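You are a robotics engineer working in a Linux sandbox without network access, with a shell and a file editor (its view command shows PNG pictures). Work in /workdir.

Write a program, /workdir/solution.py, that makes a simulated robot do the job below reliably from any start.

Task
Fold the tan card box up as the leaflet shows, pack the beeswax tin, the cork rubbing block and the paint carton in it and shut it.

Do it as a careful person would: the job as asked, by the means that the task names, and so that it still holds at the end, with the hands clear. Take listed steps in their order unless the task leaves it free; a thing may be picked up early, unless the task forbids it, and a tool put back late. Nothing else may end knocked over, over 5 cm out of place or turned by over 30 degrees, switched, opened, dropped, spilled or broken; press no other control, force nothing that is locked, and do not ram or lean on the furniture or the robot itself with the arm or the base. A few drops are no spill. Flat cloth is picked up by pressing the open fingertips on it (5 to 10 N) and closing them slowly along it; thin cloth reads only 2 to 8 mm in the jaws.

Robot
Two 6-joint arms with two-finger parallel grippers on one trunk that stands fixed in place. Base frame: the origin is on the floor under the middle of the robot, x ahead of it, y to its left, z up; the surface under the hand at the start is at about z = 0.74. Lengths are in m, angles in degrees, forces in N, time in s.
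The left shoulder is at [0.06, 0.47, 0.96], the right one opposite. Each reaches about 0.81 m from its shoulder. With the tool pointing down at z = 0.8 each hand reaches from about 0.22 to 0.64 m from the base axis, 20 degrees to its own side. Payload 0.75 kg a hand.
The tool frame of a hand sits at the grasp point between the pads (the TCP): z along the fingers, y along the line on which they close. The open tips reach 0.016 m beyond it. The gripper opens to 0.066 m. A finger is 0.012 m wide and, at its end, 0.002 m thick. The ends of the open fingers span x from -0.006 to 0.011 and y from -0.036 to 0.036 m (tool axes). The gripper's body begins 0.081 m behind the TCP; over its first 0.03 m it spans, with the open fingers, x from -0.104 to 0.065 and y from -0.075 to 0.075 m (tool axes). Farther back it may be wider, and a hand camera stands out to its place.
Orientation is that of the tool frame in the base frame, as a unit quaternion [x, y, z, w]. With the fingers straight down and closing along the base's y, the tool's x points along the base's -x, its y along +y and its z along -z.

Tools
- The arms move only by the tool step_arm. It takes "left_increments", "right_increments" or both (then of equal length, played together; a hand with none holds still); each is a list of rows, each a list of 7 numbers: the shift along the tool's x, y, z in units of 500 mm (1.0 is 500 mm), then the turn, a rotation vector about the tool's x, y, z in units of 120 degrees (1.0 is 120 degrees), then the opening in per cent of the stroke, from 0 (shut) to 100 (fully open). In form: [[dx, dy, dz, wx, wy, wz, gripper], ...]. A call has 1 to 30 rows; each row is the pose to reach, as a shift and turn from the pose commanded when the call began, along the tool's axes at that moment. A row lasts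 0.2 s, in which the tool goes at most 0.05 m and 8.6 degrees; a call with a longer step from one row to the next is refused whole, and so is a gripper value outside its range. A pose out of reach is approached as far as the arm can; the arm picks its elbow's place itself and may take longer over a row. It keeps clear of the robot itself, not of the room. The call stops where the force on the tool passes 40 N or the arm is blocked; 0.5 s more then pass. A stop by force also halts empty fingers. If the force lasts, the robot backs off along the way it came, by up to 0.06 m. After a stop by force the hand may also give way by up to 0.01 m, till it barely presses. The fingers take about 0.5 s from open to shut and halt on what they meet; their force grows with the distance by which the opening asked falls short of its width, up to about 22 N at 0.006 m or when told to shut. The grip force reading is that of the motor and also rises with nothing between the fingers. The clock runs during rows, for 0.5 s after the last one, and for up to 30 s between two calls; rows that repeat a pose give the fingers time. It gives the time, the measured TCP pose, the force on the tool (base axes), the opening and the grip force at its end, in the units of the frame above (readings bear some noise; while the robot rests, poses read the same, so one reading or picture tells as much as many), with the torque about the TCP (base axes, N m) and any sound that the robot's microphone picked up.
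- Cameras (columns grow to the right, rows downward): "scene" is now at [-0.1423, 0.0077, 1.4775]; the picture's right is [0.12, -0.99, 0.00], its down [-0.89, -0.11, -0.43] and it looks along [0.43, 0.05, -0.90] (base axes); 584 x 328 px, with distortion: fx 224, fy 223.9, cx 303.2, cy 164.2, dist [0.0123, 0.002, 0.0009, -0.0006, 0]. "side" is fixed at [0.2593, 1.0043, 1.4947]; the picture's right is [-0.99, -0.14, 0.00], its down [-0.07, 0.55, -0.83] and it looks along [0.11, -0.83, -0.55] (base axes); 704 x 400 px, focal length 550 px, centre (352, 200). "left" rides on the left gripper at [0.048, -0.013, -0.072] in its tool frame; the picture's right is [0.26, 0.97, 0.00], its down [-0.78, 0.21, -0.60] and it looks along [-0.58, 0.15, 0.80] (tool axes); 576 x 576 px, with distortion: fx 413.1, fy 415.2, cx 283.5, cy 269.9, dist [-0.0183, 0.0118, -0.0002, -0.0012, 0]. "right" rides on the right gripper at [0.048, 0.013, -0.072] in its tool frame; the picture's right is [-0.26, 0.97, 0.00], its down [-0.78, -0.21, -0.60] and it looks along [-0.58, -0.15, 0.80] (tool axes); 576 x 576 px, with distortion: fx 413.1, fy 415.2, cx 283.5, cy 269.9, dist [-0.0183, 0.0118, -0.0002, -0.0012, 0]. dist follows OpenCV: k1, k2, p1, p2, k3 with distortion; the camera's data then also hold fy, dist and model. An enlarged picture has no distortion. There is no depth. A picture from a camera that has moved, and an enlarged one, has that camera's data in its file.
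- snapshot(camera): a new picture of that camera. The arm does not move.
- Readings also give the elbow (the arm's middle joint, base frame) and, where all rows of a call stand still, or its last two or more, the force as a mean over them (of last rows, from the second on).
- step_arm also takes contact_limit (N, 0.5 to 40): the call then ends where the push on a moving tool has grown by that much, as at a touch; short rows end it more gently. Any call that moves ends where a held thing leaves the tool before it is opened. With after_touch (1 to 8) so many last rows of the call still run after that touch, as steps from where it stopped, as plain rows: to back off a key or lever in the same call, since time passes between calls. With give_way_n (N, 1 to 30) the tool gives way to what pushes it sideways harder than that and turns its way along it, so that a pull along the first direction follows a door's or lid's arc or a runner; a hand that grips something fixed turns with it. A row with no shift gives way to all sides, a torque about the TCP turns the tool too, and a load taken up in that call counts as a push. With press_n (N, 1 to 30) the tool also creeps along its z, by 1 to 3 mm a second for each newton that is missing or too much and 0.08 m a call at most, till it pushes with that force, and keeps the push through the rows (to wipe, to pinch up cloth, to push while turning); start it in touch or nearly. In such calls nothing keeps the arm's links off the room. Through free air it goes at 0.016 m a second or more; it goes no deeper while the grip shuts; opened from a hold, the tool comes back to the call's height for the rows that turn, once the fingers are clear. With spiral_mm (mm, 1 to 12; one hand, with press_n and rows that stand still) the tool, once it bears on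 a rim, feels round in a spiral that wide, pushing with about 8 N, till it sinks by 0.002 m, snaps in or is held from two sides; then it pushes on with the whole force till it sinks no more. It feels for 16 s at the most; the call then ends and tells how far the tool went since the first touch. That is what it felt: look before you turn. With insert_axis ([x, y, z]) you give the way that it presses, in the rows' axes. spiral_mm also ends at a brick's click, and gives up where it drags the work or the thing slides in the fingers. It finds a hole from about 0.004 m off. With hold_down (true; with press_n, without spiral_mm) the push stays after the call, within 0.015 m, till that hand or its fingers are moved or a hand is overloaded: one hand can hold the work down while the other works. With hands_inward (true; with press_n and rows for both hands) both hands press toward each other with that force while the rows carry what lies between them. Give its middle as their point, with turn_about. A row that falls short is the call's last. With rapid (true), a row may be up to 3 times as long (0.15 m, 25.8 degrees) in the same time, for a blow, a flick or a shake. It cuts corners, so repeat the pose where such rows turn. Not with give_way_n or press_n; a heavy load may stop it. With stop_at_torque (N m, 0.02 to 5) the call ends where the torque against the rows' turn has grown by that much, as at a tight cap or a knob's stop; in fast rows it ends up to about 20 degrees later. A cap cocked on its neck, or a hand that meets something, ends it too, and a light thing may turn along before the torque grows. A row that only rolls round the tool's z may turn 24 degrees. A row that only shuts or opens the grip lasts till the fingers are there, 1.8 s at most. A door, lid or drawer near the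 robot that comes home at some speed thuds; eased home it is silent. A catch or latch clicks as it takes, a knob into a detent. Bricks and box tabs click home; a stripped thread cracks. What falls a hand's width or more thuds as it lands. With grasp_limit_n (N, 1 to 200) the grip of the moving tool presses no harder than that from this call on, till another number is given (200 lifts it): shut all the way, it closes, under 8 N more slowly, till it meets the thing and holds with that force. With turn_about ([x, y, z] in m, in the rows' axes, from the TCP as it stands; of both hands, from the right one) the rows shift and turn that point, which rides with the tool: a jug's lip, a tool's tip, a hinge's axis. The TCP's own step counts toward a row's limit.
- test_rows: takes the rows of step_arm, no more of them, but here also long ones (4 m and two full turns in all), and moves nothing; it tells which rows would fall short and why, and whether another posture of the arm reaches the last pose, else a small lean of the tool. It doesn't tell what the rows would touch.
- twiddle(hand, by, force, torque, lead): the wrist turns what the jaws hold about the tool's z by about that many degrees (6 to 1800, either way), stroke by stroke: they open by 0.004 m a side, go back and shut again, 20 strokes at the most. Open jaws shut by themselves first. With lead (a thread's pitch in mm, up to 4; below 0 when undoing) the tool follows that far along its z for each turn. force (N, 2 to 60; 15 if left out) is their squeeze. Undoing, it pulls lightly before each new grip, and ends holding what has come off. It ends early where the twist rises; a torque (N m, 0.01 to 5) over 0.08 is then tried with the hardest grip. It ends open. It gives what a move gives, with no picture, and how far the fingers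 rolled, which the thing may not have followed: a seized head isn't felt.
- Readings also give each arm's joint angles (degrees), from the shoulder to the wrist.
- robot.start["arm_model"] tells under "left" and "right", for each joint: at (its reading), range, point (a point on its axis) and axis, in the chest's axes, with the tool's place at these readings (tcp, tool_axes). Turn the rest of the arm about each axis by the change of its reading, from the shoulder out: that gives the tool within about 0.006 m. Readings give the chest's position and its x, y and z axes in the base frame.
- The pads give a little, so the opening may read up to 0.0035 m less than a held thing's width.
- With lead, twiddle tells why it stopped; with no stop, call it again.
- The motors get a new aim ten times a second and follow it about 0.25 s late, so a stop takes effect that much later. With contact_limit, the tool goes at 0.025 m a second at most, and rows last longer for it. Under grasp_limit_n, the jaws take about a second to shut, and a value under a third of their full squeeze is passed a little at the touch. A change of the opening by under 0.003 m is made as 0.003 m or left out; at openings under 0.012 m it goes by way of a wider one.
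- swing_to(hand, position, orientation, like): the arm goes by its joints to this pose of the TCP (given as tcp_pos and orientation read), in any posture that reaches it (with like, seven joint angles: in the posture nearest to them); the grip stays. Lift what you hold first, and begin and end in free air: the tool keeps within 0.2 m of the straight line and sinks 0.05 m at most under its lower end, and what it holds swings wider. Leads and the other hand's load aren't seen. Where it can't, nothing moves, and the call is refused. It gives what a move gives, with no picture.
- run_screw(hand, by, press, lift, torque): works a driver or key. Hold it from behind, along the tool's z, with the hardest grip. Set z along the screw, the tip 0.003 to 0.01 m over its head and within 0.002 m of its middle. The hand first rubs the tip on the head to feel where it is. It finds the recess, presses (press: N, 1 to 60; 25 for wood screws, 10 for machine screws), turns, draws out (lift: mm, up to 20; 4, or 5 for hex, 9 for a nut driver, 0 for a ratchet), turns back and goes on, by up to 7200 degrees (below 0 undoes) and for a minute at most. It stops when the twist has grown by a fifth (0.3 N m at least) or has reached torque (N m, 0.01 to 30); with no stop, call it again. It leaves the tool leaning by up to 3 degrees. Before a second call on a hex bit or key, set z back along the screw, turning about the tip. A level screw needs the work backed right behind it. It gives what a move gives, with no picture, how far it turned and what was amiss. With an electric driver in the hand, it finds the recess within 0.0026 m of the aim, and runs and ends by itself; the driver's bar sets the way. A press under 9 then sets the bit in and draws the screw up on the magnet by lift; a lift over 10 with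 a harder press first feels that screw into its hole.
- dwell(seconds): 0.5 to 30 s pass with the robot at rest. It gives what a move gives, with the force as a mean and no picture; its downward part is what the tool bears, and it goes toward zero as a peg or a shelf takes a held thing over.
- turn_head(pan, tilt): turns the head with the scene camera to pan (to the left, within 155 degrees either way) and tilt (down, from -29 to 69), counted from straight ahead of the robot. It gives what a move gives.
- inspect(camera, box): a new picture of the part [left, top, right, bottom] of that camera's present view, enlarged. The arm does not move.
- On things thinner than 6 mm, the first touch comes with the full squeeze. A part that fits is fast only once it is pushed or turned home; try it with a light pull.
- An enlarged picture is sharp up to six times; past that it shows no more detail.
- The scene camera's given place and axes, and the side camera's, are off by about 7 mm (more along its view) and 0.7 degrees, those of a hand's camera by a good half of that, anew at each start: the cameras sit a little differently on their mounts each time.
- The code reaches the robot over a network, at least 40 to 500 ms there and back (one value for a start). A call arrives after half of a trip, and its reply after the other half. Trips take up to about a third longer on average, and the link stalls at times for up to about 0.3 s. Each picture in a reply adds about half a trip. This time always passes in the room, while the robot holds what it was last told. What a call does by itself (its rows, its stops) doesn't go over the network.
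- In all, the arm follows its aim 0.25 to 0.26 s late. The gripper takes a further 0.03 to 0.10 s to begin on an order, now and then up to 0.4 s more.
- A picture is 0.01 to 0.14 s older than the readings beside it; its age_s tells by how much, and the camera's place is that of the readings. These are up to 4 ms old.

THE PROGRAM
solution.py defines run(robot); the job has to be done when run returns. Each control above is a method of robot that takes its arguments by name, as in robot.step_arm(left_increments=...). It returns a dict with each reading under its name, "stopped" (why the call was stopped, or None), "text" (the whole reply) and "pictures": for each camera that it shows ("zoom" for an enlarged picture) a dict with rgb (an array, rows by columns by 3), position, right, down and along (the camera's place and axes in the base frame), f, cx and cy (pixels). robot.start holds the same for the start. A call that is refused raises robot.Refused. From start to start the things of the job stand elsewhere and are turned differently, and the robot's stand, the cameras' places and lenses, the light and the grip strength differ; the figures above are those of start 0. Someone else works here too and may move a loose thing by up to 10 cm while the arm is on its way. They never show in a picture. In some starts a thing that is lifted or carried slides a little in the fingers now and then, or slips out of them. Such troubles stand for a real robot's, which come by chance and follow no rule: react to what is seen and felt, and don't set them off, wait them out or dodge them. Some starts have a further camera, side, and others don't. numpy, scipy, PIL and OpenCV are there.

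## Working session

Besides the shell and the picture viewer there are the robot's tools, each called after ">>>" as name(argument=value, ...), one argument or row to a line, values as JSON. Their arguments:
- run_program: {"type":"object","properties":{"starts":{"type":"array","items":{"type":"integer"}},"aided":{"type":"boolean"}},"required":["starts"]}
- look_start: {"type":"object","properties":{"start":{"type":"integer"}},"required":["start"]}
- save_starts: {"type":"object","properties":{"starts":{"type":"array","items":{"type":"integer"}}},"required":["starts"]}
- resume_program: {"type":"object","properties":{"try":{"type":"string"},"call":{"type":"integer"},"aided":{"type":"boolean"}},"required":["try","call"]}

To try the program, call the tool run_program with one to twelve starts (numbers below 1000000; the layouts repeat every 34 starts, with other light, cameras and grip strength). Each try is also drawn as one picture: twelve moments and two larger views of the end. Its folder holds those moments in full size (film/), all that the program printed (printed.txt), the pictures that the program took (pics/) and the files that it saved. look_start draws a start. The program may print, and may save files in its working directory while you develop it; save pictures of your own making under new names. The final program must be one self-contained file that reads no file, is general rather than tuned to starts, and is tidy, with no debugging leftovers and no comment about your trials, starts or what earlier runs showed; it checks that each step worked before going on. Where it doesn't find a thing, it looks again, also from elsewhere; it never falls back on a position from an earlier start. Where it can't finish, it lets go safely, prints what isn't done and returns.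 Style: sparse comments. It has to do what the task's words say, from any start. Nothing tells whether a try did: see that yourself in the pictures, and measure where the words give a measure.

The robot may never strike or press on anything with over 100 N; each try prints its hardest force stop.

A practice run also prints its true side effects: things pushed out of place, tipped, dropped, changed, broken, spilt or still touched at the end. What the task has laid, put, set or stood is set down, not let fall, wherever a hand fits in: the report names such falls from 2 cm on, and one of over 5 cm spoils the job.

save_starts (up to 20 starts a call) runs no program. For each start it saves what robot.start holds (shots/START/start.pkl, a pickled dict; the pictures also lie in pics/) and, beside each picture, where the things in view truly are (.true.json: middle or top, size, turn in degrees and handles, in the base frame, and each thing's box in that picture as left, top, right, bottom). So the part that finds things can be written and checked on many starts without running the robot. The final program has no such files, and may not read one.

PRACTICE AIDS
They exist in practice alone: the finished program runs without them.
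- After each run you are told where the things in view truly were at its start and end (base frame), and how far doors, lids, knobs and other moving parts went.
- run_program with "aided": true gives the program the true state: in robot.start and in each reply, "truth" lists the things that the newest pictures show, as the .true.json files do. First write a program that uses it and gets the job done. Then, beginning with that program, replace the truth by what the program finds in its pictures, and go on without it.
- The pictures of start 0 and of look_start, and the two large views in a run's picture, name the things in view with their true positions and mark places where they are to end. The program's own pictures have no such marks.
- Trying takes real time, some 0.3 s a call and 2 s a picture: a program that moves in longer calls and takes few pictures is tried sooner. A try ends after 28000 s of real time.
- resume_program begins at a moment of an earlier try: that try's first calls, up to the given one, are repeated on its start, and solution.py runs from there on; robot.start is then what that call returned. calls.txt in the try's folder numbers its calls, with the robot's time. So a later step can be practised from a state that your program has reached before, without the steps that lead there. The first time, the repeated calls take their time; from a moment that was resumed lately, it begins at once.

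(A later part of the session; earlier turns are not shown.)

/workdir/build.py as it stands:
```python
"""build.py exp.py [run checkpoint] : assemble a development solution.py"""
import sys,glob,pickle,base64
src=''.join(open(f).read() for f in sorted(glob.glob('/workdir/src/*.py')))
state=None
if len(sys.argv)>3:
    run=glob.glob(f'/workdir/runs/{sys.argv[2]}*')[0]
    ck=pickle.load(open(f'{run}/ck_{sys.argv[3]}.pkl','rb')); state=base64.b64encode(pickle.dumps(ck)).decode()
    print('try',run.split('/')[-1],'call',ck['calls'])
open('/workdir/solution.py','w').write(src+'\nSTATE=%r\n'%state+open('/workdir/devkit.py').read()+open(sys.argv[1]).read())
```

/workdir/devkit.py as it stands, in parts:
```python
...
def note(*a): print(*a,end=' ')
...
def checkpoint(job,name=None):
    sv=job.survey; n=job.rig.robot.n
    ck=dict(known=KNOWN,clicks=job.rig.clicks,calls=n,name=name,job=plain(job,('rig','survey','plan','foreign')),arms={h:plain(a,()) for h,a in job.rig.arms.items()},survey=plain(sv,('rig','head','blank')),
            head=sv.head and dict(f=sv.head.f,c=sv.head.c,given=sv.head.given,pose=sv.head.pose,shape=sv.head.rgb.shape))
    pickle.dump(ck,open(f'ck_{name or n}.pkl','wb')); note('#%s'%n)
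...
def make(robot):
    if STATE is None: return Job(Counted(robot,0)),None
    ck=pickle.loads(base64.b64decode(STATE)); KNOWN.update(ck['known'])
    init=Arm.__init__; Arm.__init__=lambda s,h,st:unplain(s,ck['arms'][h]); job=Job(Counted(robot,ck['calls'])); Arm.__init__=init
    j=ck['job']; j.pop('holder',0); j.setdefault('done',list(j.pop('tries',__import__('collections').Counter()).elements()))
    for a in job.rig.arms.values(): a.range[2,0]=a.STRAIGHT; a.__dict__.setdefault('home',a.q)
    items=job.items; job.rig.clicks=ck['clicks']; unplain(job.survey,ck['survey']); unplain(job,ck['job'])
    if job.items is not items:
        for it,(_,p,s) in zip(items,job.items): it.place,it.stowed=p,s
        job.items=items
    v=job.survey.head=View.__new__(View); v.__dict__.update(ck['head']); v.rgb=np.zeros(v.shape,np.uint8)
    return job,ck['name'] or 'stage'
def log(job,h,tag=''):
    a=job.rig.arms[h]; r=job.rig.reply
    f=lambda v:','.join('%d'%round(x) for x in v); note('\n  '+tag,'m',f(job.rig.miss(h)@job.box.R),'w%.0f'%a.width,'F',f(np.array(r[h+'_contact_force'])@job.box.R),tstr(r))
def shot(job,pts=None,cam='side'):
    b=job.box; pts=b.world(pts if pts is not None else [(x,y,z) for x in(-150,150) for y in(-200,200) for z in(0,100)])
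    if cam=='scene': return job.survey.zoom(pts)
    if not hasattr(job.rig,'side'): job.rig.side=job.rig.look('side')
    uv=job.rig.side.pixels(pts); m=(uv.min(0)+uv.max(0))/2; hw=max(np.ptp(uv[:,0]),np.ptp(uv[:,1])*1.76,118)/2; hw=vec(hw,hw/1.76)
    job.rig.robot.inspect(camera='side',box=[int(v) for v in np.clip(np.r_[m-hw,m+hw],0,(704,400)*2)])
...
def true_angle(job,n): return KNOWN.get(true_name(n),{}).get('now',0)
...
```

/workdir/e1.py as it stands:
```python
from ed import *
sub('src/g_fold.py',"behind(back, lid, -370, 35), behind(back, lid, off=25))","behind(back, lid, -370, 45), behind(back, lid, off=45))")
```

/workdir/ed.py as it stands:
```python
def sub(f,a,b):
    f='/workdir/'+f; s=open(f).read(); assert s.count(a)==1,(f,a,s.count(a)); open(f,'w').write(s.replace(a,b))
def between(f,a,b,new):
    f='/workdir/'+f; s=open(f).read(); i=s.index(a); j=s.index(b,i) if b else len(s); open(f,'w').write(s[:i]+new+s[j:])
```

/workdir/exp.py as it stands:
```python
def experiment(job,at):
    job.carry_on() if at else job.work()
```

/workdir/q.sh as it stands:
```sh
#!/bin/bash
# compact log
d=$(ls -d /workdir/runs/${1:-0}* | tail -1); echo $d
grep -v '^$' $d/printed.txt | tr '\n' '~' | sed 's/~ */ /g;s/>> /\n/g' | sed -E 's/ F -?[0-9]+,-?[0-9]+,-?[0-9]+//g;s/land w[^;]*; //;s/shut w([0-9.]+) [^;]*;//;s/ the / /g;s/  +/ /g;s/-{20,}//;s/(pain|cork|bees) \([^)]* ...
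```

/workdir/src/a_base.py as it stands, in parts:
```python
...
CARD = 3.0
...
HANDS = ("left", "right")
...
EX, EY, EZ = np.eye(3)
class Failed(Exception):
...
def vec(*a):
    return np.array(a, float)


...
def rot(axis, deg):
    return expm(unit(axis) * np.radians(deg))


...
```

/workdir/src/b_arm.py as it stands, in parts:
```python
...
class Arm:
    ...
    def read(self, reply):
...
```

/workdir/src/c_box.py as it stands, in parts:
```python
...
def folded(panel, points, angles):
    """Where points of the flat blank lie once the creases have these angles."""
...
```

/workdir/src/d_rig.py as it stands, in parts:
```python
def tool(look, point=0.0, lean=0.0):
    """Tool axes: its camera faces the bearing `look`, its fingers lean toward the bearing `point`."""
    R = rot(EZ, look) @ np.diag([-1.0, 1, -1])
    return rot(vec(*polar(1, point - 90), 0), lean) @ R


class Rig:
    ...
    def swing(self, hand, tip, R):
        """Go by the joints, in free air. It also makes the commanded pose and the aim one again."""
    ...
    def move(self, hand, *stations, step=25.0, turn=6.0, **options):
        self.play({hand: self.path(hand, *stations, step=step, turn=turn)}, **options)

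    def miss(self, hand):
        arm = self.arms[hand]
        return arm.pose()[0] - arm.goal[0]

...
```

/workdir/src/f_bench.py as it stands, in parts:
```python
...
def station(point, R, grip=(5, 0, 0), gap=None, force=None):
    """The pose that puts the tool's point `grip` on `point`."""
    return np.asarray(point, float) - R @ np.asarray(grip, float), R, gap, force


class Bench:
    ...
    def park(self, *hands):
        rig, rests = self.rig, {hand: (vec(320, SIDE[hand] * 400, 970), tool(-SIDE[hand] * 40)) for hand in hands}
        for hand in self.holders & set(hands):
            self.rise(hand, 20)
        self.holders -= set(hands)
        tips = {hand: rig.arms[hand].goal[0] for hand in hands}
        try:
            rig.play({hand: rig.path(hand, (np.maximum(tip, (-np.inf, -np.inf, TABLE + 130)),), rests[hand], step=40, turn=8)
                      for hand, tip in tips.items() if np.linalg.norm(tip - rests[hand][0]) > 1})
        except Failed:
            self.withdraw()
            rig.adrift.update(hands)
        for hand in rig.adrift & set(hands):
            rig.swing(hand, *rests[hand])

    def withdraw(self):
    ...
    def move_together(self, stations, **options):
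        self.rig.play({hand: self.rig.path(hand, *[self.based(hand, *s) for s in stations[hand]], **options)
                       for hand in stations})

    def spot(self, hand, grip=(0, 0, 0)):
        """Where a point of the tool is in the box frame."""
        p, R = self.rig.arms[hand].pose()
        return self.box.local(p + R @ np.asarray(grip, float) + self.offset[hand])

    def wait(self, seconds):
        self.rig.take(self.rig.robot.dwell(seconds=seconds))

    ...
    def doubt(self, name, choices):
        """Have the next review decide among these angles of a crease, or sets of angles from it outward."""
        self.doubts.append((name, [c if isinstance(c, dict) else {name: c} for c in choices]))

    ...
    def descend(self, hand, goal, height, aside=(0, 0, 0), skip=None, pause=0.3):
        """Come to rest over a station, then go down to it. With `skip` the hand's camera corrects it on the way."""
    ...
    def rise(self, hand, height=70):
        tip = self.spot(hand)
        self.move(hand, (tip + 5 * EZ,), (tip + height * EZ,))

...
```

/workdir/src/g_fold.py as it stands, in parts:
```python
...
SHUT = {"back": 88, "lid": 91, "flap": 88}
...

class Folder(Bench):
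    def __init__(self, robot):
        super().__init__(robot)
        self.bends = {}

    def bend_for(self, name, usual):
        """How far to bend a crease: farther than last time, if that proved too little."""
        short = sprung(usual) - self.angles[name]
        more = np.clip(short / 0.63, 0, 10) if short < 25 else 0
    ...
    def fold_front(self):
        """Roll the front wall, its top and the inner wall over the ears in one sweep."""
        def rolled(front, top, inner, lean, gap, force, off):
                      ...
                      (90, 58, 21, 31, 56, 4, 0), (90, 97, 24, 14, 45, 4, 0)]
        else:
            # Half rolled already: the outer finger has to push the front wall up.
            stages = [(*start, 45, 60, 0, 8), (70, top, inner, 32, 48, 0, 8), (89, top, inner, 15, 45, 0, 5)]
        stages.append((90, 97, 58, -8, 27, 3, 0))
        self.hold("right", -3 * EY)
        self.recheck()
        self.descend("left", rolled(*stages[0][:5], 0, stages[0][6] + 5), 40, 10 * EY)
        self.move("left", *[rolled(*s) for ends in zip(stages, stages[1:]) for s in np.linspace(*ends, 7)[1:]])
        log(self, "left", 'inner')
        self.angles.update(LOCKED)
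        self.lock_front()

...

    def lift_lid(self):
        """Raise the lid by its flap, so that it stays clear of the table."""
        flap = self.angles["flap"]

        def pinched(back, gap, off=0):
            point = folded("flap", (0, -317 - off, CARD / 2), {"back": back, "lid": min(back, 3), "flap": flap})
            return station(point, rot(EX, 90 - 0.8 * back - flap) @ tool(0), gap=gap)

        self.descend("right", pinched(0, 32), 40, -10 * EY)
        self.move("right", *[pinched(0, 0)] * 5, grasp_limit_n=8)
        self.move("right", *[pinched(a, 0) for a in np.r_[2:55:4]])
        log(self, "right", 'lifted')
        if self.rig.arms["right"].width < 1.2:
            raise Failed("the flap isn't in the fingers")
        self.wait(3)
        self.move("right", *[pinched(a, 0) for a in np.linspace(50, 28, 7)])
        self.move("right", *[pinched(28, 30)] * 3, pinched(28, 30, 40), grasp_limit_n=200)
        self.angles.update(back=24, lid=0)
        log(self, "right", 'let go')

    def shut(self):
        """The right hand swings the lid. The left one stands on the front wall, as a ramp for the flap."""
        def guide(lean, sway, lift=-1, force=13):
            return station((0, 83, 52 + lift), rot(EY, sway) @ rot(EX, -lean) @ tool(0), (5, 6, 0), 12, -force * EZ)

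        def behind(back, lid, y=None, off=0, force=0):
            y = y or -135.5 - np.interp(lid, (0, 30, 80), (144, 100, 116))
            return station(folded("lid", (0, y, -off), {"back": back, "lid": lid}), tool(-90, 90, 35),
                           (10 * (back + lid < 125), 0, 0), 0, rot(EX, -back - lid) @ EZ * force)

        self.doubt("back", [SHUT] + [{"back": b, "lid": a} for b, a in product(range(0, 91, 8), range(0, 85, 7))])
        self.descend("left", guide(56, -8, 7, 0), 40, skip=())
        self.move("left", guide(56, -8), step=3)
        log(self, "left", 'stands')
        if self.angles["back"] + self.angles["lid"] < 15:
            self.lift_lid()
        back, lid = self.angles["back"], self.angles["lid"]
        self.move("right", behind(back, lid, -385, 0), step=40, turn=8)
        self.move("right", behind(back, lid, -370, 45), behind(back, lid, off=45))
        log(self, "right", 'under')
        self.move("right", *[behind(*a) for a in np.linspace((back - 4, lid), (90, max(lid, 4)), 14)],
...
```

```bash
cd /workdir && python3 - <<'E'
from ed import *
sub('src/f_bench.py','''        for hand in rig.adrift & set(hands):
            rig.swing(hand, *rests[hand])
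''','''        for hand in hands:
            if hand in rig.adrift or np.linalg.norm(rig.miss(hand)) > 5:
                note('(swing %s %s)' % (hand, rig.miss(hand)))
                rig.swing(hand, *rests[hand])
''')
E
./q.sh 076_start30 420 | tail -12; grep -c swing runs/076_start30/calls.txt runs/076_start13/calls.txt; grep swing runs/076_start30/calls.txt runs/076_start13/calls.txt | head -20
```

```text
folding far wing held m 1,2,-1 w66 LW=149 = (376,42,2.5) far wing 87(89) #412 
lifting flap sight 60 [2. 1.6 2.3] up from 61 ff8 m 0,0,1 w58 RBE=88 FL=38 LW=89 [reloc err [-1.4 -0.7 0.3] 0.79] = (378,50,2.3) flap 18(18) FL=18 #425 
folding flap held m 2,3,-1 w66 FL=133 = (377,51,2.3) flap 81(79) FL=79 #441 
moving box to pack it [reloc err [-0.9 1.9 0.3] 0.68] [reloc err [-1. -0.4 0.8] 0.82] = (323,6,-0.2) FL=78 #456 
packing CB gripped g16 m 0,-1,-1 w39 over m 1,2,-5 w39 [reloc err [-3.3 -0.4 1.3] 0.80] down m -1,0,0 w39 = (324,5,-0.3) #475 cork None 0.70 true [0.357, -0.03, 0.753] 
packing PC gripped g16 m 0,-1,-1 w41 over m 1,4,-3 w41 down m 0,0,2 w41 = (324,5,-0.3) #498 cork None 0.63 true [0.357, -0.03, 0.753] 
packing BT gripped g16 m 0,0,-1 w51 Trouble in packing BT: stopped in row 6 (left hand): held thing left tool; commanded pose is now = (324,5,-0.3) #514 cork None 0.61 true [0.357, -0.03, 0.753] 
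packing BT gripped g16 m 1,-1,-2 w51 over m -2,3,-7 w51 down m 1,1,-2 w51 = (324,5,-0.3) #537 cork None 0.66 true [0.357, -0.03, 0.753] 
shutting lid sight 88 [ 3.8 -0.9 -1.6] stands m -1,1,2 w10 FW=91 lifted m 0,0,-7 w2 FW=90 BW=23 LID=43 FL=59 let go m -1,-1,-10 w30 LID=18 FL=70 under m -2,-1,-4 w0 BW=7 lid64 m -2,-3,-11 w0 LFE=91 RBE=172 IW=95 LID=126 LW=102 RW=102 lid62 m -3,-1,-13 w0 FW=91 lid61 m -3,-2,-13 w0 lid67 m -3,-2,-10 w0 FW=90 LID=127 LW=105 RW=105 lid73 m -3,-1,-2 w0 LFE=90 LID=125 LW=107 RW=108 lid79 m -2,3,4 w0 LID=121 LW=113 RW=111 
shutting lid sight 51 [ 3.1 -0.1 -1.1] stands m 0,1,2 w10 LFE=91 LBE=104 RBE=104 FW=91 IW=97 BW=17 under m 1,2,2 w0 lid64 m 1,1,1 w0 RBE=172 LID=113 LW=99 RW=99 lid62 m -1,1,-2 w0 LFE=90 FW=90 LID=114 lid61 m -1,1,-1 w0 LID=115 LW=98 RW=98 lid67 m -1,0,0 w0 LID=117 LW=100 RW=100 lid73 m -1,0,1 w0 LID=118 LW=103 RW=103 lid79 m 0,0,4 w0 LID=119 LW=110 RW=110 down m 3,6,21 w0 LS=88 RS=88 LID=120 LW=123 RW=123 [reloc err
shutting lid sight 43 [ 6.6 0.5 -3.7] stands m -1,1,2 w10 LS=89 RS=89 LFE=91 RBE=104 IW=98 BW=20 under m 0,1,3 w0 FW=91 lid64 m 1,1,2 w0 RBE=172 IW=97 LID=109 LW=98 RW=98 lid62 m -2,1,-2 w0 LFE=90 FW=90 LID=111 lid61 m -2,2,-3 w0 FW=89 lid67 m -2,0,0 w0 FW=90 LID=115 LW=100 RW=100 lid73 m -2,0,0 w0 LID=117 LW=103 RW=103 lid79 m -1,0,3 w0 LID=118 LW=110 RW=111 down m 1,5,20 w0 LS=88 RS=88 LW=122 RW=122 = (343,26,6.3) 
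shutting lid sight 40 [ 5.1 0.8 -3.2] stands m 1,1,2 w10 LS=89 RS=89 LFE=91 RBE=104 BW=21 under m 2,1,4 w0 FW=91 lid64 m 1,1,1 w0 LBE=172 LID=108 LW=99 RW=99 lid62 m -2,2,-3 w0 LFE=90 RBE=172 FW=90 LID=111 lid61 m -1,2,-2 w0 FW=89 LW=98 RW=98 lid67 m -1,0,-1 w0 FW=90 LID=114 LW=100 RW=100 lid73 m -1,0,1 w0 LID=116 LW=103 RW=103 lid79 m -1,0,3 w0 LW=110 RW=110 down m 2,5,20 w0 LS=88 RS=88 LID=117 LW=122 RW=122 [reloc 
runs/076_start30/calls.txt:2
runs/076_start13/calls.txt:6
runs/076_start30/calls.txt:512 986.8 s swing_to
runs/076_start30/calls.txt:513 987.6 s swing_to
runs/076_start13/calls.txt:322 657.3 s swing_to
runs/076_start13/calls.txt:323 658.2 s swing_to
runs/076_start13/calls.txt:341 690.9 s swing_to
runs/076_start13/calls.txt:342 691.8 s swing_to
runs/076_start13/calls.txt:360 724.8 s swing_to
runs/076_start13/calls.txt:361 725.8 s swing_to
```

```bash
cd /workdir && ./q.sh 076_start22 900 | tail -3; for r in runs/073_* runs/06[0-9]_* runs/07[0-2]_*; do grep -A12 "shutting the lid" $r/printed.txt 2>/dev/null | grep -E "lifted|let go|under|lid64" | head -4 | sed -E 's/ F -?[0-9]+,-?[0-9]+,-?[0-9]+//' | tr '\n' ' ' | sed "s|^|$r|" | cut -c1-300; echo; done | grep -v '^$'
```

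```text
fetching CB slide CB right (-88, -80, 0) 560 pressed m 2,1,7 w16 dragged m -1,0,1 w16 = (328,10,-0.9) #528 
packing CB gripped g16 m 0,0,0 w39 over m 1,0,1 w39 down m 0,-1,1 w39 = (328,10,-0.9) #547 cork None 0.70 true [0.362, -0.028, 0.753] 
shutting lid sight 62 [-2.6 -1. -0.2] stands m 0,2,1 w10 FW=90 lifted m 2,-1,2 w2 LFE=91 LID=14 FL=59 let go m 1,-1,1 w31 LID=-1 FL=67 under m 3,-7,1 w0 FW=91 LID=-4 FL=75 lid64 m -1,-1,0 w0 WT=85 IW=94 BW=90 LID=61 FL=76 lid62 m -2,0,-1 w0 LFE=90 FW=90 LID=60 lid61 m -2,0,1 w0 FW=89 LID=58 FL=89 lid67 m -1,-1,1 w0 FW=90 LID=64 FL=99 lid73 m -1,-1,1 w0 LID=71 FL=106 lid79 m 0,-1,1 w0 LID=78 FL=109 down m -1,-1,-2 w0 FW=89 LID=92 FL=89 = (332,15,-0.3) back 88(87) lid 91(92) flap 88(88) FL=88 #579 DONE clock 1286 real 1673 cpu 34 
runs/063_start7  lifted m 2,-3,-1 w3 LID=15 FL=64    let go m 0,0,-2 w30 LID=-1 FL=72    under m 3,-11,-3 w0 box=320,12,-1 FW=91 LID=-2 FL=76  
runs/064_start33  lifted m 3,-1,2 w2 box=334,13,0 LFE=91 RFE=91 LID=15 FL=61    let go m 1,1,-3 w30 LID=3 FL=70    under m 2,-5,0 w0 box=335,14,0 FW=91 LID=4    under m 2,-3,10 w0 FW=90  
runs/064_start4  lifted m 1,-3,1 w3 box=323,10,0 LID=15 FL=64    let go m 1,-1,-4 w30 box=324,10,0 LID=2 FL=73    under m 4,-13,-1 w0 box=325,12,1 LFE=91 RFE=91 FW=91  
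```

```bash
cd /workdir && python3 - <<'E'
from ed import *
between('src/g_fold.py','    def lift_lid(self):',None,'''    def lift_lid(self):
        """Raise the lid by its flap, with a slight pull that keeps it in line with the back wall."""
        flap = self.angles["flap"]

        def pinched(back, gap, off=0):
            point = folded("flap", (0, -317 - off, CARD / 2), {"back": back, "lid": min(back, 3), "flap": flap})
            pull = rot(EX, -back) @ EY * -min(back / 10, 3)
            return station(point, rot(EX, 90 - 0.8 * back - flap) @ tool(0), gap=gap, force=pull * (gap == 0))

        self.descend("right", pinched(0, 32), 40, -10 * EY)
        self.move("right", *[pinched(0, 0)] * 5, grasp_limit_n=8)
        self.move("right", *[pinched(a, 0) for a in np.r_[2:55:4]])
        log(self, "right", 'lifted')
        if self.rig.arms["right"].width < 1.2:
            raise Failed("the flap isn't in the fingers")
        self.wait(3)
        self.move("right", *[pinched(a, 0) for a in np.linspace(50, 28, 7)])
        self.move("right", *[pinched(28, 30)] * 3, pinched(28, 30, 40), grasp_limit_n=200)
        self.angles.update(back=24, lid=0)
        log(self, "right", 'let go')

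    def behind(self, back, lid, along=None, force=0, off=0):
        """The right hand's fingertips on the outside of the lid, that far from its crease."""
        along = np.interp(lid, (30, 80), (100, 116)) if along is None else along
        point = folded("lid", (0, -135.5 - along, -off), {"back": back, "lid": lid})
        return station(point, tool(-90, 90, 35), (10 * (back + lid < 125), 0, 0), 0, rot(EX, -back - lid) @ EZ * force)

    def stand_back_wall(self):
        """Get under the lid and stand it up, then run down it and push the back wall home."""
        back, lid = self.angles["back"], self.angles["lid"]
        half = max(0.75 * (90 - lid), back)
        stages = [(back - 4, lid, 144, 0), (half, 95 - half, 144, 0), (half, 95 - half, 0, 1), (90, 0, -4, 4)]
        self.move("right", self.behind(back, lid, 250), step=40, turn=8)
        self.move("right", self.behind(back, lid, 235, off=45), self.behind(back, lid, 144, off=45))
        log(self, "right", 'under')
        for k in range(3):
            self.move("right", *[self.behind(*s) for s in between(stages[k:k + 2], 8)])
            shot(self, [(x, y, z) for x in (-100, 100) for y in (-250, 100) for z in (0, 230)]); log(self, "right", 'stage%d' % k)
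        self.wait(6)

    def shut(self):
        """The right hand swings the lid. The left one stands on the front wall, as a ramp for the flap."""
        def guide(lean, sway, lift=-1, force=13):
            return station((0, 83, 52 + lift), rot(EY, sway) @ rot(EX, -lean) @ tool(0), (5, 6, 0), 12, -force * EZ)

        self.doubt("back", [SHUT] + [{"back": b, "lid": a} for b, a in product(range(0, 91, 8), range(0, 85, 7))])
        self.descend("left", guide(56, -8, 7, 0), 40, skip=())
        self.move("left", guide(56, -8), step=3)
        log(self, "left", 'stands')
        if self.angles["back"] + self.angles["lid"] < 15:
            self.lift_lid()
        self.stand_back_wall()
        lid = min(self.angles["lid"], 60)
        stages = (90, lid, 0, 3), (90, max(lid, 30), 100, 2), (90, 64, 111, 2)
        self.move("right", *[self.behind(*s) for s in between(stages, 9)])
        shot(self, [(x, y, z) for x in (-100, 100) for y in (-250, 100) for z in (0, 230)]); log(self, "right", 'lid64')
        # The ramp rears up and tucks the flap in. It sways sideways all the while, so that friction can't jam the flap.
        course = (56, -8, 64), (43, -3, 62), (30, 2, 61), (31, 6, 67), (33, 9, 73), (35, 12, 79)
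        for ends in zip(course, course[1:]):
            part = between(ends, 5)
            self.move_together({"left": [guide(lean, sway) for lean, sway, _ in part],
                                "right": [self.behind(90, a, force=4) for _, _, a in part]})
            log(self, "right", 'lid%d' % part[-1][2])
            if self.rig.miss("right")[2] > 9:
                raise Failed("the lid sticks")
        tip = self.spot("left")
        self.move("left", (tip + 3 * EZ,), (tip + vec(0, 20, 12),), (tip + vec(0, 60, 60),))
        self.move("right", *[self.behind(90, a, force=6) for a in (82, 85, 88, 91)])
        log(self, "right", 'down')
        self.wait(10)
        self.angles.update(SHUT)
        self.rise("right", 60)
''')
sub('src/g_fold.py','''class Folder(Bench):''','''def between(stages, count):
    """That many even steps from each stage to the next."""
    return [step for ends in zip(stages, stages[1:]) for step in np.linspace(*ends, count + 1)[1:]]


class Folder(Bench):''')
sub('src/g_fold.py','''*[rolled(*s) for ends in zip(stages, stages[1:]) for s in np.linspace(*ends, 7)[1:]])''','''*[rolled(*s) for s in between(stages, 6)])''')
sub('devkit.py','''    return job,ck['name'] or 'stage'
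''','''    if not ck.get('exact'):
        for a in job.rig.arms.values(): a.bias[:]=0
        job.rig.adrift=set(HANDS); job.park(*HANDS)
    else: job.rig.adrift=set()
    return job,ck['name'] or 'stage'
''')
sub('devkit.py',"ck=dict(known=KNOWN,","ck=dict(exact=1,known=KNOWN,")
E
python3 build.py exp.py 076_start30 537
```

```text
try 076_start30 call 537
```

>>> resume_program(
  try="076_start30",
  call=537,
  aided=true,
)

```text
start 30: the program ran to its end; ended at 1093 s after 41 calls; force stops 0; side effects: none; picture: runs/082_start30/film.png
truly, at the start (base frame, m): tan card box middle [0.323, -0.046, 0.741], turned -153.0 degrees; beeswax tin middle [0.526, -0.013, 0.75], turned -61.0 degrees; tan card box inside top [0.324, -0.047, 0.743], turned -153.0 degrees; cork rubbing block middle [0.514, 0.098, 0.75], turned -7.0 degrees; paint carton middle [0.452, 0.258, 0.75], turned 42.0 degrees; tan card box back wall middle [0.374, -0.144, 0.741], turned to -0.0 degrees (shut 90.0, open 0.0); tan card box left side middle [0.427, 0.008, 0.741], turned to 0.0 degrees (shut 90.0, open 0.0); tan card box right side middle [0.22, -0.099, 0.741], turned to 0.0 degrees (shut 90.0, open 0.0); tan card box left back ear middle [0.477, -0.091, 0.741], turned to 0.0 degrees (shut 90.0, open 0.0); tan card box right back ear middle [0.271, -0.197, 0.741], turned to 0.0 degrees (shut 90.0, open 0.0); tan card box front wall middle [0.272, 0.053, 0.741], turned to -0.0 degrees (shut 90.0, open 0.0); tan card box wall top middle [0.26, 0.078, 0.741], turned to -0.0 degrees (shut 90.0, open 0.0); tan card box lid middle [0.423, -0.239, 0.741], turned to 0.0 degrees (shut 90.0, open 0.0); tan card box left front ear middle [0.375, 0.108,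 0.741], turned to -0.0 degrees (shut 90.0, open 0.0); tan card box inner wall middle [0.247, 0.102, 0.741], turned to -0.0 degrees (shut 90.0, open 0.0); tan card box left lid wing middle [0.519, -0.193, 0.741], turned to 0.0 degrees (shut 90.0, open 0.0)
truly, at the end (base frame, m): tan card box middle [0.33, 0.013, 0.741], turned 180.0 degrees; beeswax tin middle [0.286, 0.012, 0.753], turned -59.0 degrees; tan card box inside top [0.33, 0.011, 0.743], turned 180.0 degrees; cork rubbing block middle [0.363, -0.022, 0.753], turned -1.0 degrees; paint carton middle [0.365, 0.037, 0.753], turned 0.0 degrees; tapered walnut key middle [0.532, 0.411, 0.757], turned -90.0 degrees; tapered walnut key middle [0.532, 0.453, 0.757], turned -90.0 degrees; tapered walnut key middle [0.532, 0.495, 0.757], turned -90.0 degrees; pin rest middle [0.532, 0.495, 0.747], turned -90.0 degrees; walnut treadle bar middle [0.532, 0.537, 0.756], turned -90.0 degrees; tan card box wall top middle [0.33, 0.096, 0.791], turned to 84.5 degrees (shut 90.0, open 0.0); tan card box front wall middle [0.33, 0.1, 0.766], turned to 89.4 degrees (shut 90.0, open 0.0); tan card box lid flap middle [0.33, 0.088, 0.774], turned to 88.0 degrees (shut 90.0, open 0.0); tan card box inner wall middle [0.33, 0.092, 0.767], turned to 94.7 degrees (shut 90.0, open 0.0); tan card box back wall middle [0.329, -0.075, 0.766], turned to 87.3 degrees (shut 90.0, open 0.0); tan card box right back ear middle [0.265, -0.07, 0.766], turned to 89.4 degrees (shut 90.0, open 0.0)
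truly, parts that move: tan card box back wall turns from 90 (shut) to 0 (open) degrees: -0 at the start, -0.5 to 90.5 on the way, 87.3 at the end; tan card box left side turns from 90 (shut) to 0 (open) degrees: 0 at the start, 0 to 149.4 on the way, 89.5 at the end; tan card box right side turns from 90 (shut) to 0 (open) degrees: 0 at the start, 0 to 149.3 on the way, 89.5 at the end; tan card box left back ear turns from 90 (shut) to 0 (open) degrees: 0 at the start, -39.3 to 148.5 on the way, 89.3 at the end; tan card box right back ear turns from 90 (shut) to 0 (open) degrees: 0 at the start, -39.2 to 149.3 on the way, 89.4 at the end; tan card box front wall turns from 90 (shut) to 0 (open) degrees: -0 at the start, -0.2 to 90.6 on the way, 89.4 at the end; tan card box wall top turns from 90 (shut) to 0 (open) degrees: -0 at the start, -0 to 97.3 on the way, 84.5 at the end; tan card box lid turns from 90 (shut) to 0 (open) degrees: 0 at the start, -3 to 91.8 on the way, 91.5 at the end
(swing left [-0.5 -0.5 -5.3]) (swing right [ 2.5 -0.5 -4.1]) #539 
  pain (360,31,0.0) 0.94 e[0. 2.] cork None 0.60 true [0.357, -0.03, 0.753] bees (284,7,-102.0) 0.99 e[3. 2.] 
>> shutting the lid sight 87 [ 2.3 -0.9 -1.6] 
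  stands m 1,1,3 w10 F -6,5,16 box=324,5,-1 LS=89 RS=89 LFE=90 LBE=88 RBE=88 FW=90 WT=84 IW=96 FL=78 LW=89 
  lifted m 1,-3,0 w2 F -7,-14,0 box=325,4,-1 FW=89 IW=95 LID=14 FL=68 RW=90 
  let go m -1,0,-4 w29 F -1,-1,-7 FW=90 LID=-1 FL=75 
  under m 2,-8,-1 w0 F -10,-13,7 FW=91 LID=-3 
  stage0 m 0,-2,-3 w0 F -7,-8,0 box=327,7,0 LFE=91 BW=78 LID=11 FL=77 
  stage1 m 1,-1,0 w0 F 1,1,3 RBE=89 BW=73 LID=7 
  stage2 m -1,0,0 w0 F -6,-10,4 LBE=89 BW=84 LID=1 
  lid64 m 0,-2,-4 w0 F -6,-11,3 LFE=90 FW=90 BW=90 LID=65 
  lid62 m -1,0,-5 w0 F 8,9,-4 LID=64 FL=82 
  lid61 m -1,0,-5 w0 F 7,10,-3 BW=89 FL=94 
  lid67 m -1,-2,-3 w0 F -7,-13,7 FW=89 BW=90 LID=68 FL=100 
  lid73 m -1,-3,-5 w0 F -6,-11,6 FW=90 LID=75 FL=106 
  lid79 m 0,-4,-3 w0 F -7,-14,10 LID=81 FL=111 
  down m -1,-1,1 w0 F -7,-13,13 box=329,11,0 FW=89 LID=92 FL=89 [reloc err [ -1.2 -12.    0.2] 0.82] 
  = (329,1,0.2) back 88(87) lid 91(92) flap 88(88) box=330,13,0 FL=88 #578 
DONE
clock 1093 real 146 cpu 4
```

```bash
cd /workdir && python3 build.py exp.py 076_start30 573
```

```text
try 076_start30 call 573
```

>>> resume_program(
  try="076_start30",
  call=573,
  aided=true,
)

```text
start 30: the program ran to its end; ended at 1215 s after 72 calls; force stops 0; side effects: none; picture: runs/083_start30/film.png
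truly, at the start (base frame, m): tan card box middle [0.323, -0.046, 0.741], turned -153.0 degrees; beeswax tin middle [0.526, -0.013, 0.75], turned -61.0 degrees; tan card box inside top [0.324, -0.047, 0.743], turned -153.0 degrees; cork rubbing block middle [0.514, 0.098, 0.75], turned -7.0 degrees; paint carton middle [0.452, 0.258, 0.75], turned 42.0 degrees; tan card box back wall middle [0.374, -0.144, 0.741], turned to -0.0 degrees (shut 90.0, open 0.0); tan card box left side middle [0.427, 0.008, 0.741], turned to 0.0 degrees (shut 90.0, open 0.0); tan card box right side middle [0.22, -0.099, 0.741], turned to 0.0 degrees (shut 90.0, open 0.0); tan card box left back ear middle [0.477, -0.091, 0.741], turned to 0.0 degrees (shut 90.0, open 0.0); tan card box right back ear middle [0.271, -0.197, 0.741], turned to 0.0 degrees (shut 90.0, open 0.0); tan card box front wall middle [0.272, 0.053, 0.741], turned to -0.0 degrees (shut 90.0, open 0.0); tan card box wall top middle [0.26, 0.078, 0.741], turned to -0.0 degrees (shut 90.0, open 0.0); tan card box lid middle [0.423, -0.239, 0.741], turned to 0.0 degrees (shut 90.0, open 0.0); tan card box left front ear middle [0.375, 0.108, 0.741], turned to -0.0 degrees (shut 90.0, open 0.0); tan card box inner wall middle [0.247, 0.102, 0.741], turned to -0.0 degrees (shut 90.0, open 0.0); tan card box left lid wing middle [0.519, -0.193, 0.741], turned to 0.0 degrees (shut 90.0, open 0.0)
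truly, at the end (base frame, m): tan card box middle [0.344, 0.026, 0.741], turned -174.0 degrees; beeswax tin middle [0.307, 0.021, 0.753], turned -51.0 degrees; tan card box inside top [0.345, 0.024, 0.743], turned -174.0 degrees; cork rubbing block middle [0.37, 0.016, 0.753], turned 10.0 degrees; paint carton middle [0.374, 0.062, 0.753], turned 14.0 degrees; tapered walnut key middle [0.532, 0.411, 0.757], turned -90.0 degrees; tapered walnut key middle [0.532, 0.453, 0.757], turned -90.0 degrees; tapered walnut key middle [0.532, 0.495, 0.757], turned -90.0 degrees; pin rest middle [0.532, 0.495, 0.747], turned -90.0 degrees; walnut treadle bar middle [0.532, 0.537, 0.756], turned -90.0 degrees; tan card box wall top middle [0.335, 0.109, 0.791], turned to 85.7 degrees (shut 90.0, open 0.0); tan card box front wall middle [0.335, 0.112, 0.766], turned to 89.4 degrees (shut 90.0, open 0.0); tan card box inner wall middle [0.336, 0.105, 0.767], turned to 93.5 degrees (shut 90.0, open 0.0); tan card box lid flap middle [0.342, 0.049, 0.868], turned to 73.4 degrees (shut 90.0, open 0.0); tan card box back wall middle [0.356, -0.077, 0.759], turned to 46.4 degrees (shut 90.0, open 0.0); tan card box lid middle [0.351, -0.031, 0.828], turned to 94.9 degrees (shut 90.0, open 0.0)
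truly, parts that move: tan card box back wall turns from 90 (shut) to 0 (open) degrees: -0 at the start, -0 to 73.7 on the way, 46.4 at the end; tan card box left side turns from 90 (shut) to 0 (open) degrees: 0 at the start, 0 to 89.1 on the way, 88.9 at the end; tan card box right side turns from 90 (shut) to 0 (open) degrees: 0 at the start, 0 to 89.3 on the way, 88.9 at the end; tan card box left back ear turns from 90 (shut) to 0 (open) degrees: 0 at the start, 0 to 172 on the way, 171.4 at the end; tan card box right back ear turns from 90 (shut) to 0 (open) degrees: 0 at the start, 0 to 172 on the way, 171.2 at the end; tan card box front wall turns from 90 (shut) to 0 (open) degrees: -0 at the start, -0 to 90.6 on the way, 89.4 at the end; tan card box wall top turns from 90 (shut) to 0 (open) degrees: -0 at the start, -0 to 86.9 on the way, 85.7 at the end; tan card box lid turns from 90 (shut) to 0 (open) degrees: 0 at the start, 0 to 126.6 on the way, 94.9 at the end
(swing left [-1.7  1.9  2.3]) (swing right [-0.3  1.  -4.3]) #575 
>> shutting the lid sight 53 [ 3.1  0.  -0.8] 
  stands m 0,0,3 w10 F -4,4,16 box=337,16,5 LS=89 RS=89 LBE=104 RBE=104 FW=90 WT=82 IW=97 BW=17 LID=56 LW=89 RW=90 
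  under m 1,0,0 w0 F 3,0,4 FW=91 FL=73 
  stage0 m 0,-1,-1 w0 F -9,-6,1 BW=22 LID=73 
  stage1 m 1,1,1 w0 F 3,1,4 LID=79 
  stage2 m 9,1,12 w0 F -6,-12,13 box=338,17,5 LBE=172 RBE=172 WT=84 IW=96 BW=71 LID=87 LW=99 RW=99 
  lid64 m -1,0,-2 w0 F -8,-11,3 IW=95 BW=60 LID=97 
  lid62 m -3,0,-6 w0 F 9,9,-6 FW=90 WT=85 BW=59 LID=98 
  lid61 m -3,0,-6 w0 F 10,9,-4 BW=58 LID=99 LW=98 RW=98 
  lid67 m -2,-1,-3 w0 F -8,-10,2 BW=60 LID=101 LW=100 RW=100 
  lid73 m -1,-1,-2 w0 F -5,-7,6 BW=62 LID=103 LW=102 RW=102 
  lid79 m -1,-1,0 w0 F -9,-11,7 BW=65 LID=105 LW=108 RW=108 
  down m 1,4,14 w0 F -9,-13,20 box=340,20,5 FW=89 BW=67 LID=107 LW=123 RW=124 [reloc err [ 2.2 -0.2  1.6] 0.51] 
  = (342,21,6.6) back 72(52) lid 84(100) flap 88(73) box=340,21,5 FW=90 WT=84 BW=52 #605 
>> shutting the lid sight 44 [10.5 -4.5 -5. ] [reloc err [  0.4 -11.4   0.8] 0.48] Trouble in shutting the lid: the box has moved

  = (341,21,6.5) back 88(52) lid 63(100) flap 88(73)  #613 
>> shutting the lid sight 36 [-35.8   8.8  19.5] [reloc err [0.3 0.1 1.6] 0.50] 
  stands m 1,2,2 w10 F -3,4,16 RBE=171 LID=100 LW=98 RW=98 
  under m 0,0,-1 w0 F 11,12,-1 box=343,23,5 LBE=171 LID=99 LW=97 
  stage0 m 0,1,-1 w0 F 9,8,-2 BW=50 
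  stage1 m 0,3,5 w0 F -1,-1,9 LBE=172 RBE=172 FW=91 BW=48 LID=109 LW=99 RW=99 
  stage2 m 1,2,8 w0 F -10,-14,14 box=343,23,6 BW=49 LID=112 LW=101 RW=101 
  lid64 m -1,0,-3 w0 F -10,-10,1 box=344,23,6 WT=87 IW=92 BW=52 LID=111 LW=103 RW=103 
  lid62 m -2,-1,-7 w0 F 9,11,-4 FW=90 
  lid61 m -3,-1,-6 w0 F 10,10,-4 box=343,23,6 
  lid67 m -3,-1,-5 w0 F -8,-10,3 box=342,22,6 LW=102 
  lid73 m -3,-1,-3 w0 F -9,-10,5 BW=54 LW=104 RW=104 
  lid79 m -3,0,0 w0 F -9,-12,8 BW=58 LW=111 RW=111 
  down m 0,4,17 w0 F -9,-12,19 box=344,26,6 FW=89 BW=61 LID=112 LW=125 RW=125 [reloc err [ 1.8 -0.2  1.6] 0.68] 
  = (346,26,7.6) back 72(46) lid 70(95) flap 88(73) WT=86 IW=94 BW=46 LID=95 #645 
FAILED shutting the lid doesn't succeed ['experiment:1780', 'carry_on:1658'] 
clock 1215 real 200 cpu 8
```

```bash
cd /workdir && ./q.sh 076_start13 520 | sed -n 2,24p
```

```text
237 117 191 250 125 125 170 153 58 186 81 87 [1.0, 1.0, 1.0, 1.0, 1.0, 0.9, 1.0, 1.0, 0.9, 0.9, 0.9, 1.0] [reloc err [-7.3 -1.7 -0. ] 1.00] #32 
moving aside PC slide PC left (24, 0, 0) 560 pressed m -2,1,2 w16 dragged m 4,0,2 w16 = (305,95,8.0) #42 
moving aside CB slide CB left (48, 0, 0) 560 pressed m -1,0,-2 w16 dragged m 1,3,-2 w16 = (305,95,8.0) #53 
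moving box to fold it [reloc err [-5.3 -1.5 0.3] 0.67] = (389,50,1.3) WT=1 #69 
lifting near side sight 133 [ 1.3 0.3 -0.5] up from 59 ff10 m 1,0,0 w55 RS=39 = (397,48,0.2) near side 24(19) #85 
folding near side held m 4,-1,1 w66 RS=148 RFE=-32 RBE=-32 = (397,47,0.1) near side 91(88) near front ear -14(-15) near back ear -16(-15) RFE=-15 #106 
moving box to fold it = (382,46,-0.6) #121 
lifting far side sight 100 [-1.3 0.3 -2.8] up from 60 ff7 m 0,2,1 w56 LS=40 RS=88 RBE=-15 = (376,47,0.3) far side 16(19) #134 
folding far side held m 3,-3,1 w66 LS=143 LFE=-20 LBE=-20 = (375,48,1.3) far side 88(85) far front ear -6(-7) far back ear -4(-7) LFE=-7 #155 
folding far side held m 6,-3,2 w66 LS=148 LFE=-33 LBE=-33 = (375,48,1.4) far side 91(88) far front ear -14(-16) far back ear -16(-16) LFE=-16 #175 
folding near front ear sight 50 [ 2.3 -1. 1.9] held m 2,1,0 w13 LS=88 RS=79 RFE=142 LBE=-16 = (375,47,1.2) near side 80(79) near front ear 84(84) RFE=84 #194 
folding far front ear sight 43 [ 1.3 -0.3 0.8] held m 1,1,-2 w13 LS=81 LFE=145 = (375,47,1.2) far side 84(81) far front ear 96(86) #210 
squaring near side pushed m -4,-2,-2 w66 RS=92 LFE=86 = (374,46,1.0) near side 90(88) #227 
squaring far side pushed m 4,0,-3 w66 LS=92 RS=88 = (373,47,1.5) far side 91(88) #243 
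lifting inner wall sight 36 [-4.1 -2.9 5.5] up from 56 ff0 m 1,-6,-3 w41 LS=90 LFE=88 IW=5 = (379,36,3.7) inner 8(5) WT=2 #255 
lifting inner wall sight 34 [-10.7 -4.7 10.9] up from 57 ff6 m 1,0,1 w54 LS=89 LFE=87 WT=15 IW=34 = (382,26,4.2) inner 20(17) WT=2 IW=17 #272 
moving box to fold it = (379,46,0.9) #287 
folding front wall inner m 0,-3,4 w27 LS=87 RS=87 LFE=90 RFE=90 FW=90 WT=22 IW=130 shut g33 m -2,0,-5 w9 TILT1 LS=88 RS=88 FW=91 WT=57 IW=122 BW=1 open m 3,3,2 w29 FW=90 WT=52 IW=119 BW=0 = (377,49,1.0) front 51(52) top 31(30) inner 21(74) RFE=86 FW=52 WT=30 IW=74 #309 
folding front wall Trouble in folding front wall: stopped in row 24 (left hand): force on tool passed its limit at 40 N (the reading = (380,49,0.7) front 51(52) top 38(42) inner 15(65) WT=42 IW=65 #324 
folding front wall Trouble in folding front wall: stopped in row 15 (left hand): force on tool passed its limit at 40 N (the reading = (384,51,0.3) front 51(49) top 24(42) inner 75(56) FW=49 IW=56 #343 
folding front wall Trouble in folding front wall: stopped in row 17 (left hand): force on tool passed its limit at 40 N (the reading = (386,55,0.2) front 51(52) top 38(42) inner 15(62) RFE=85 FW=52 IW=62 #362 FAILED folding front wall doesn't succeed ['experiment:1757', 'work:1628', 'carry_on:1639'] clock 726 real 886 cpu 31 
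```

```bash
cd /workdir && python3 - <<'E'
import glob,re
for f in sorted(glob.glob('runs/0[5-7]*/printed.txt')):
    st={}; t=open(f).read(); first=True
    for line in t.splitlines():
        if '>> folding the front wall' in line or '>> front' in line: pre=dict(st); n=0
        for k,v in re.findall(r'\b([A-Z]{2,3})=(-?\d+)',line): st[k]=int(v)
        s=line.strip()
        if s.startswith('inner m') and first:
            first=False; g=lambda d:'/'.join(str(d.get(k,'?')) for k in('LS','RS','LFE','RFE','FW','WT','IW'))
            try: print(f[5:16],'pre',g(pre),'inner',s.split()[2],g(st),end=' ')
            except NameError: print(f[5:16],'inner',g(st),end=' ')
            want=True
        elif s.startswith('shut g') and not first and want: print('shut',s.split()[4],g(st),'clicks',t.count('click')); want=False
    pre={}
E
```

```text
056_start7/ pre 87/88/86/86/?/3/10 inner 2,1,2 90/90/90/90/89/97/59 shut w9 88/88/90/90/90/71/110 clicks 2
064_start0/ pre 85/82/86/86/?/3/10 inner 4,-3,10 85/85/90/90/90/36/107 shut w27 86/86/90/90/90/25/124 clicks 0
064_start13 pre 83/87/85/85/?/4/9 inner 1,0,2 90/90/90/90/89/97/61 shut w9 88/88/90/90/90/70/110 clicks 2
064_start19 pre 67/87/73/87/?/3/10 inner 3,-1,5 90/90/90/90/89/97/55 shut w9 89/89/90/90/90/70/110 clicks 2
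064_start33 pre 86/87/88/84/?/5/8 inner 4,2,1 90/90/91/91/90/97/58 shut w9 88/89/90/90/90/68/112 clicks 2
064_start4/ pre 87/86/85/87/?/2/10 inner -2,-1,-1 90/90/92/92/90/98/58 shut w10 88/88/90/90/90/68/112 clicks 2
067_start0/ pre ?/?/?/?/?/?/? inner -1,3,1 87/87/90/90/90/38/118 068_start0/ pre ?/?/?/?/?/?/? inner 2,0,3 86/86/90/90/89/54/102 shut w10 88/88/90/90/91/58/121 clicks 0
069_start0/ pre ?/?/?/?/?/?/? inner 2,1,0 89/89/90/90/89/92/67 shut w10 88/88/90/90/90/69/111 clicks 0
070_start0/ pre ?/?/?/?/?/?/? inner 2,1,0 89/89/90/90/89/92/66 shut w10 88/88/90/90/90/69/111 clicks 0
072_start0/ pre ?/?/?/?/?/?/? inner 0,1,1 87/87/90/90/89/51/107 shut w10 88/88/90/90/91/58/121 clicks 0
073_start0/ pre 87/92/85/-28/?/3/11 inner 0,1,-1 90/84/90/-56/89/96/63 shut w10 88/84/90/-66/90/71/110 clicks 2
073_start13 pre 89/94/85/-31/?/3/10 inner -2,2,-3 90/87/90/-61/88/78/85 shut w9 90/83/90/-63/90/67/113 clicks 0
073_start19 pre 88/93/83/-32/?/3/11 inner -4,0,-4 90/84/90/-58/89/97/62 shut w9 88/85/90/-67/90/70/110 clicks 2
073_start22 pre 86/92/85/-30/?/2/12 inner 0,2,-3 90/84/90/-52/88/85/77 shut w9 88/85/90/-66/90/70/110 clicks 2
073_start28 pre 88/92/85/-27/?/3/10 inner -2,3,-4 90/84/90/-54/88/77/86 shut w9 88/82/90/-61/90/68/112 clicks 0
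073_start30 pre 87/93/84/-29/?/2/11 inner 0,1,-2 90/84/90/-56/88/78/82 shut w25 89/82/90/-58/89/23/129 clicks 0
074_start0/ pre 87/92/85/86/?/3/10 inner -3,1,-2 90/90/90/90/89/97/62 shut w9 89/90/90/90/90/69/111 clicks 2
075_start0/ pre ?/?/?/?/?/?/? inner 1,0,3 87/87/89/89/88/58/97 shut w9 88/88/90/90/91/58/121 clicks 0
076_start13 pre 89/88/87/84/?/2/17 inner 0,-3,4 87/87/90/90/90/22/130 shut w9 88/88/90/90/91/57/122 clicks 0
076_start22 pre 88/88/87/85/?/3/10 inner 2,0,1 90/90/90/90/89/97/60 shut w9 89/89/90/90/90/71/109 clicks 2
076_start30 pre 89/89/86/85/?/2/11 inner 2,1,1 90/90/90/90/89/97/60 shut w9 89/90/90/90/90/70/110 clicks 2
```

```bash
cd /workdir && cat > x1.py <<'E'
def angles(job):
    return ' '.join('%s %.1f'%(k,true_angle(job,n)) for k,n in (('FW','front'),('WT','top'),('IW','inner'),('LS','far side'),('RS','near side'),('LE','far front ear'),('RE','near front ear')))
def experiment(job,at):
    move=job.move
    def m(hand,*st,**k):
        if len(st)<20: return move(hand,*st,**k)
        for i in range(0,len(st),2):
            move(hand,*st[i:i+2],**k); print(i+2,'m',job.rig.miss(hand)@job.box.R,angles(job))
    job.move=m
    job.lock_front=lambda:0
    print(job.offset,angles(job)); job.fold_front()
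E
python3 build.py x1.py 076_start13 287
```

```text
try 076_start13 call 287
```

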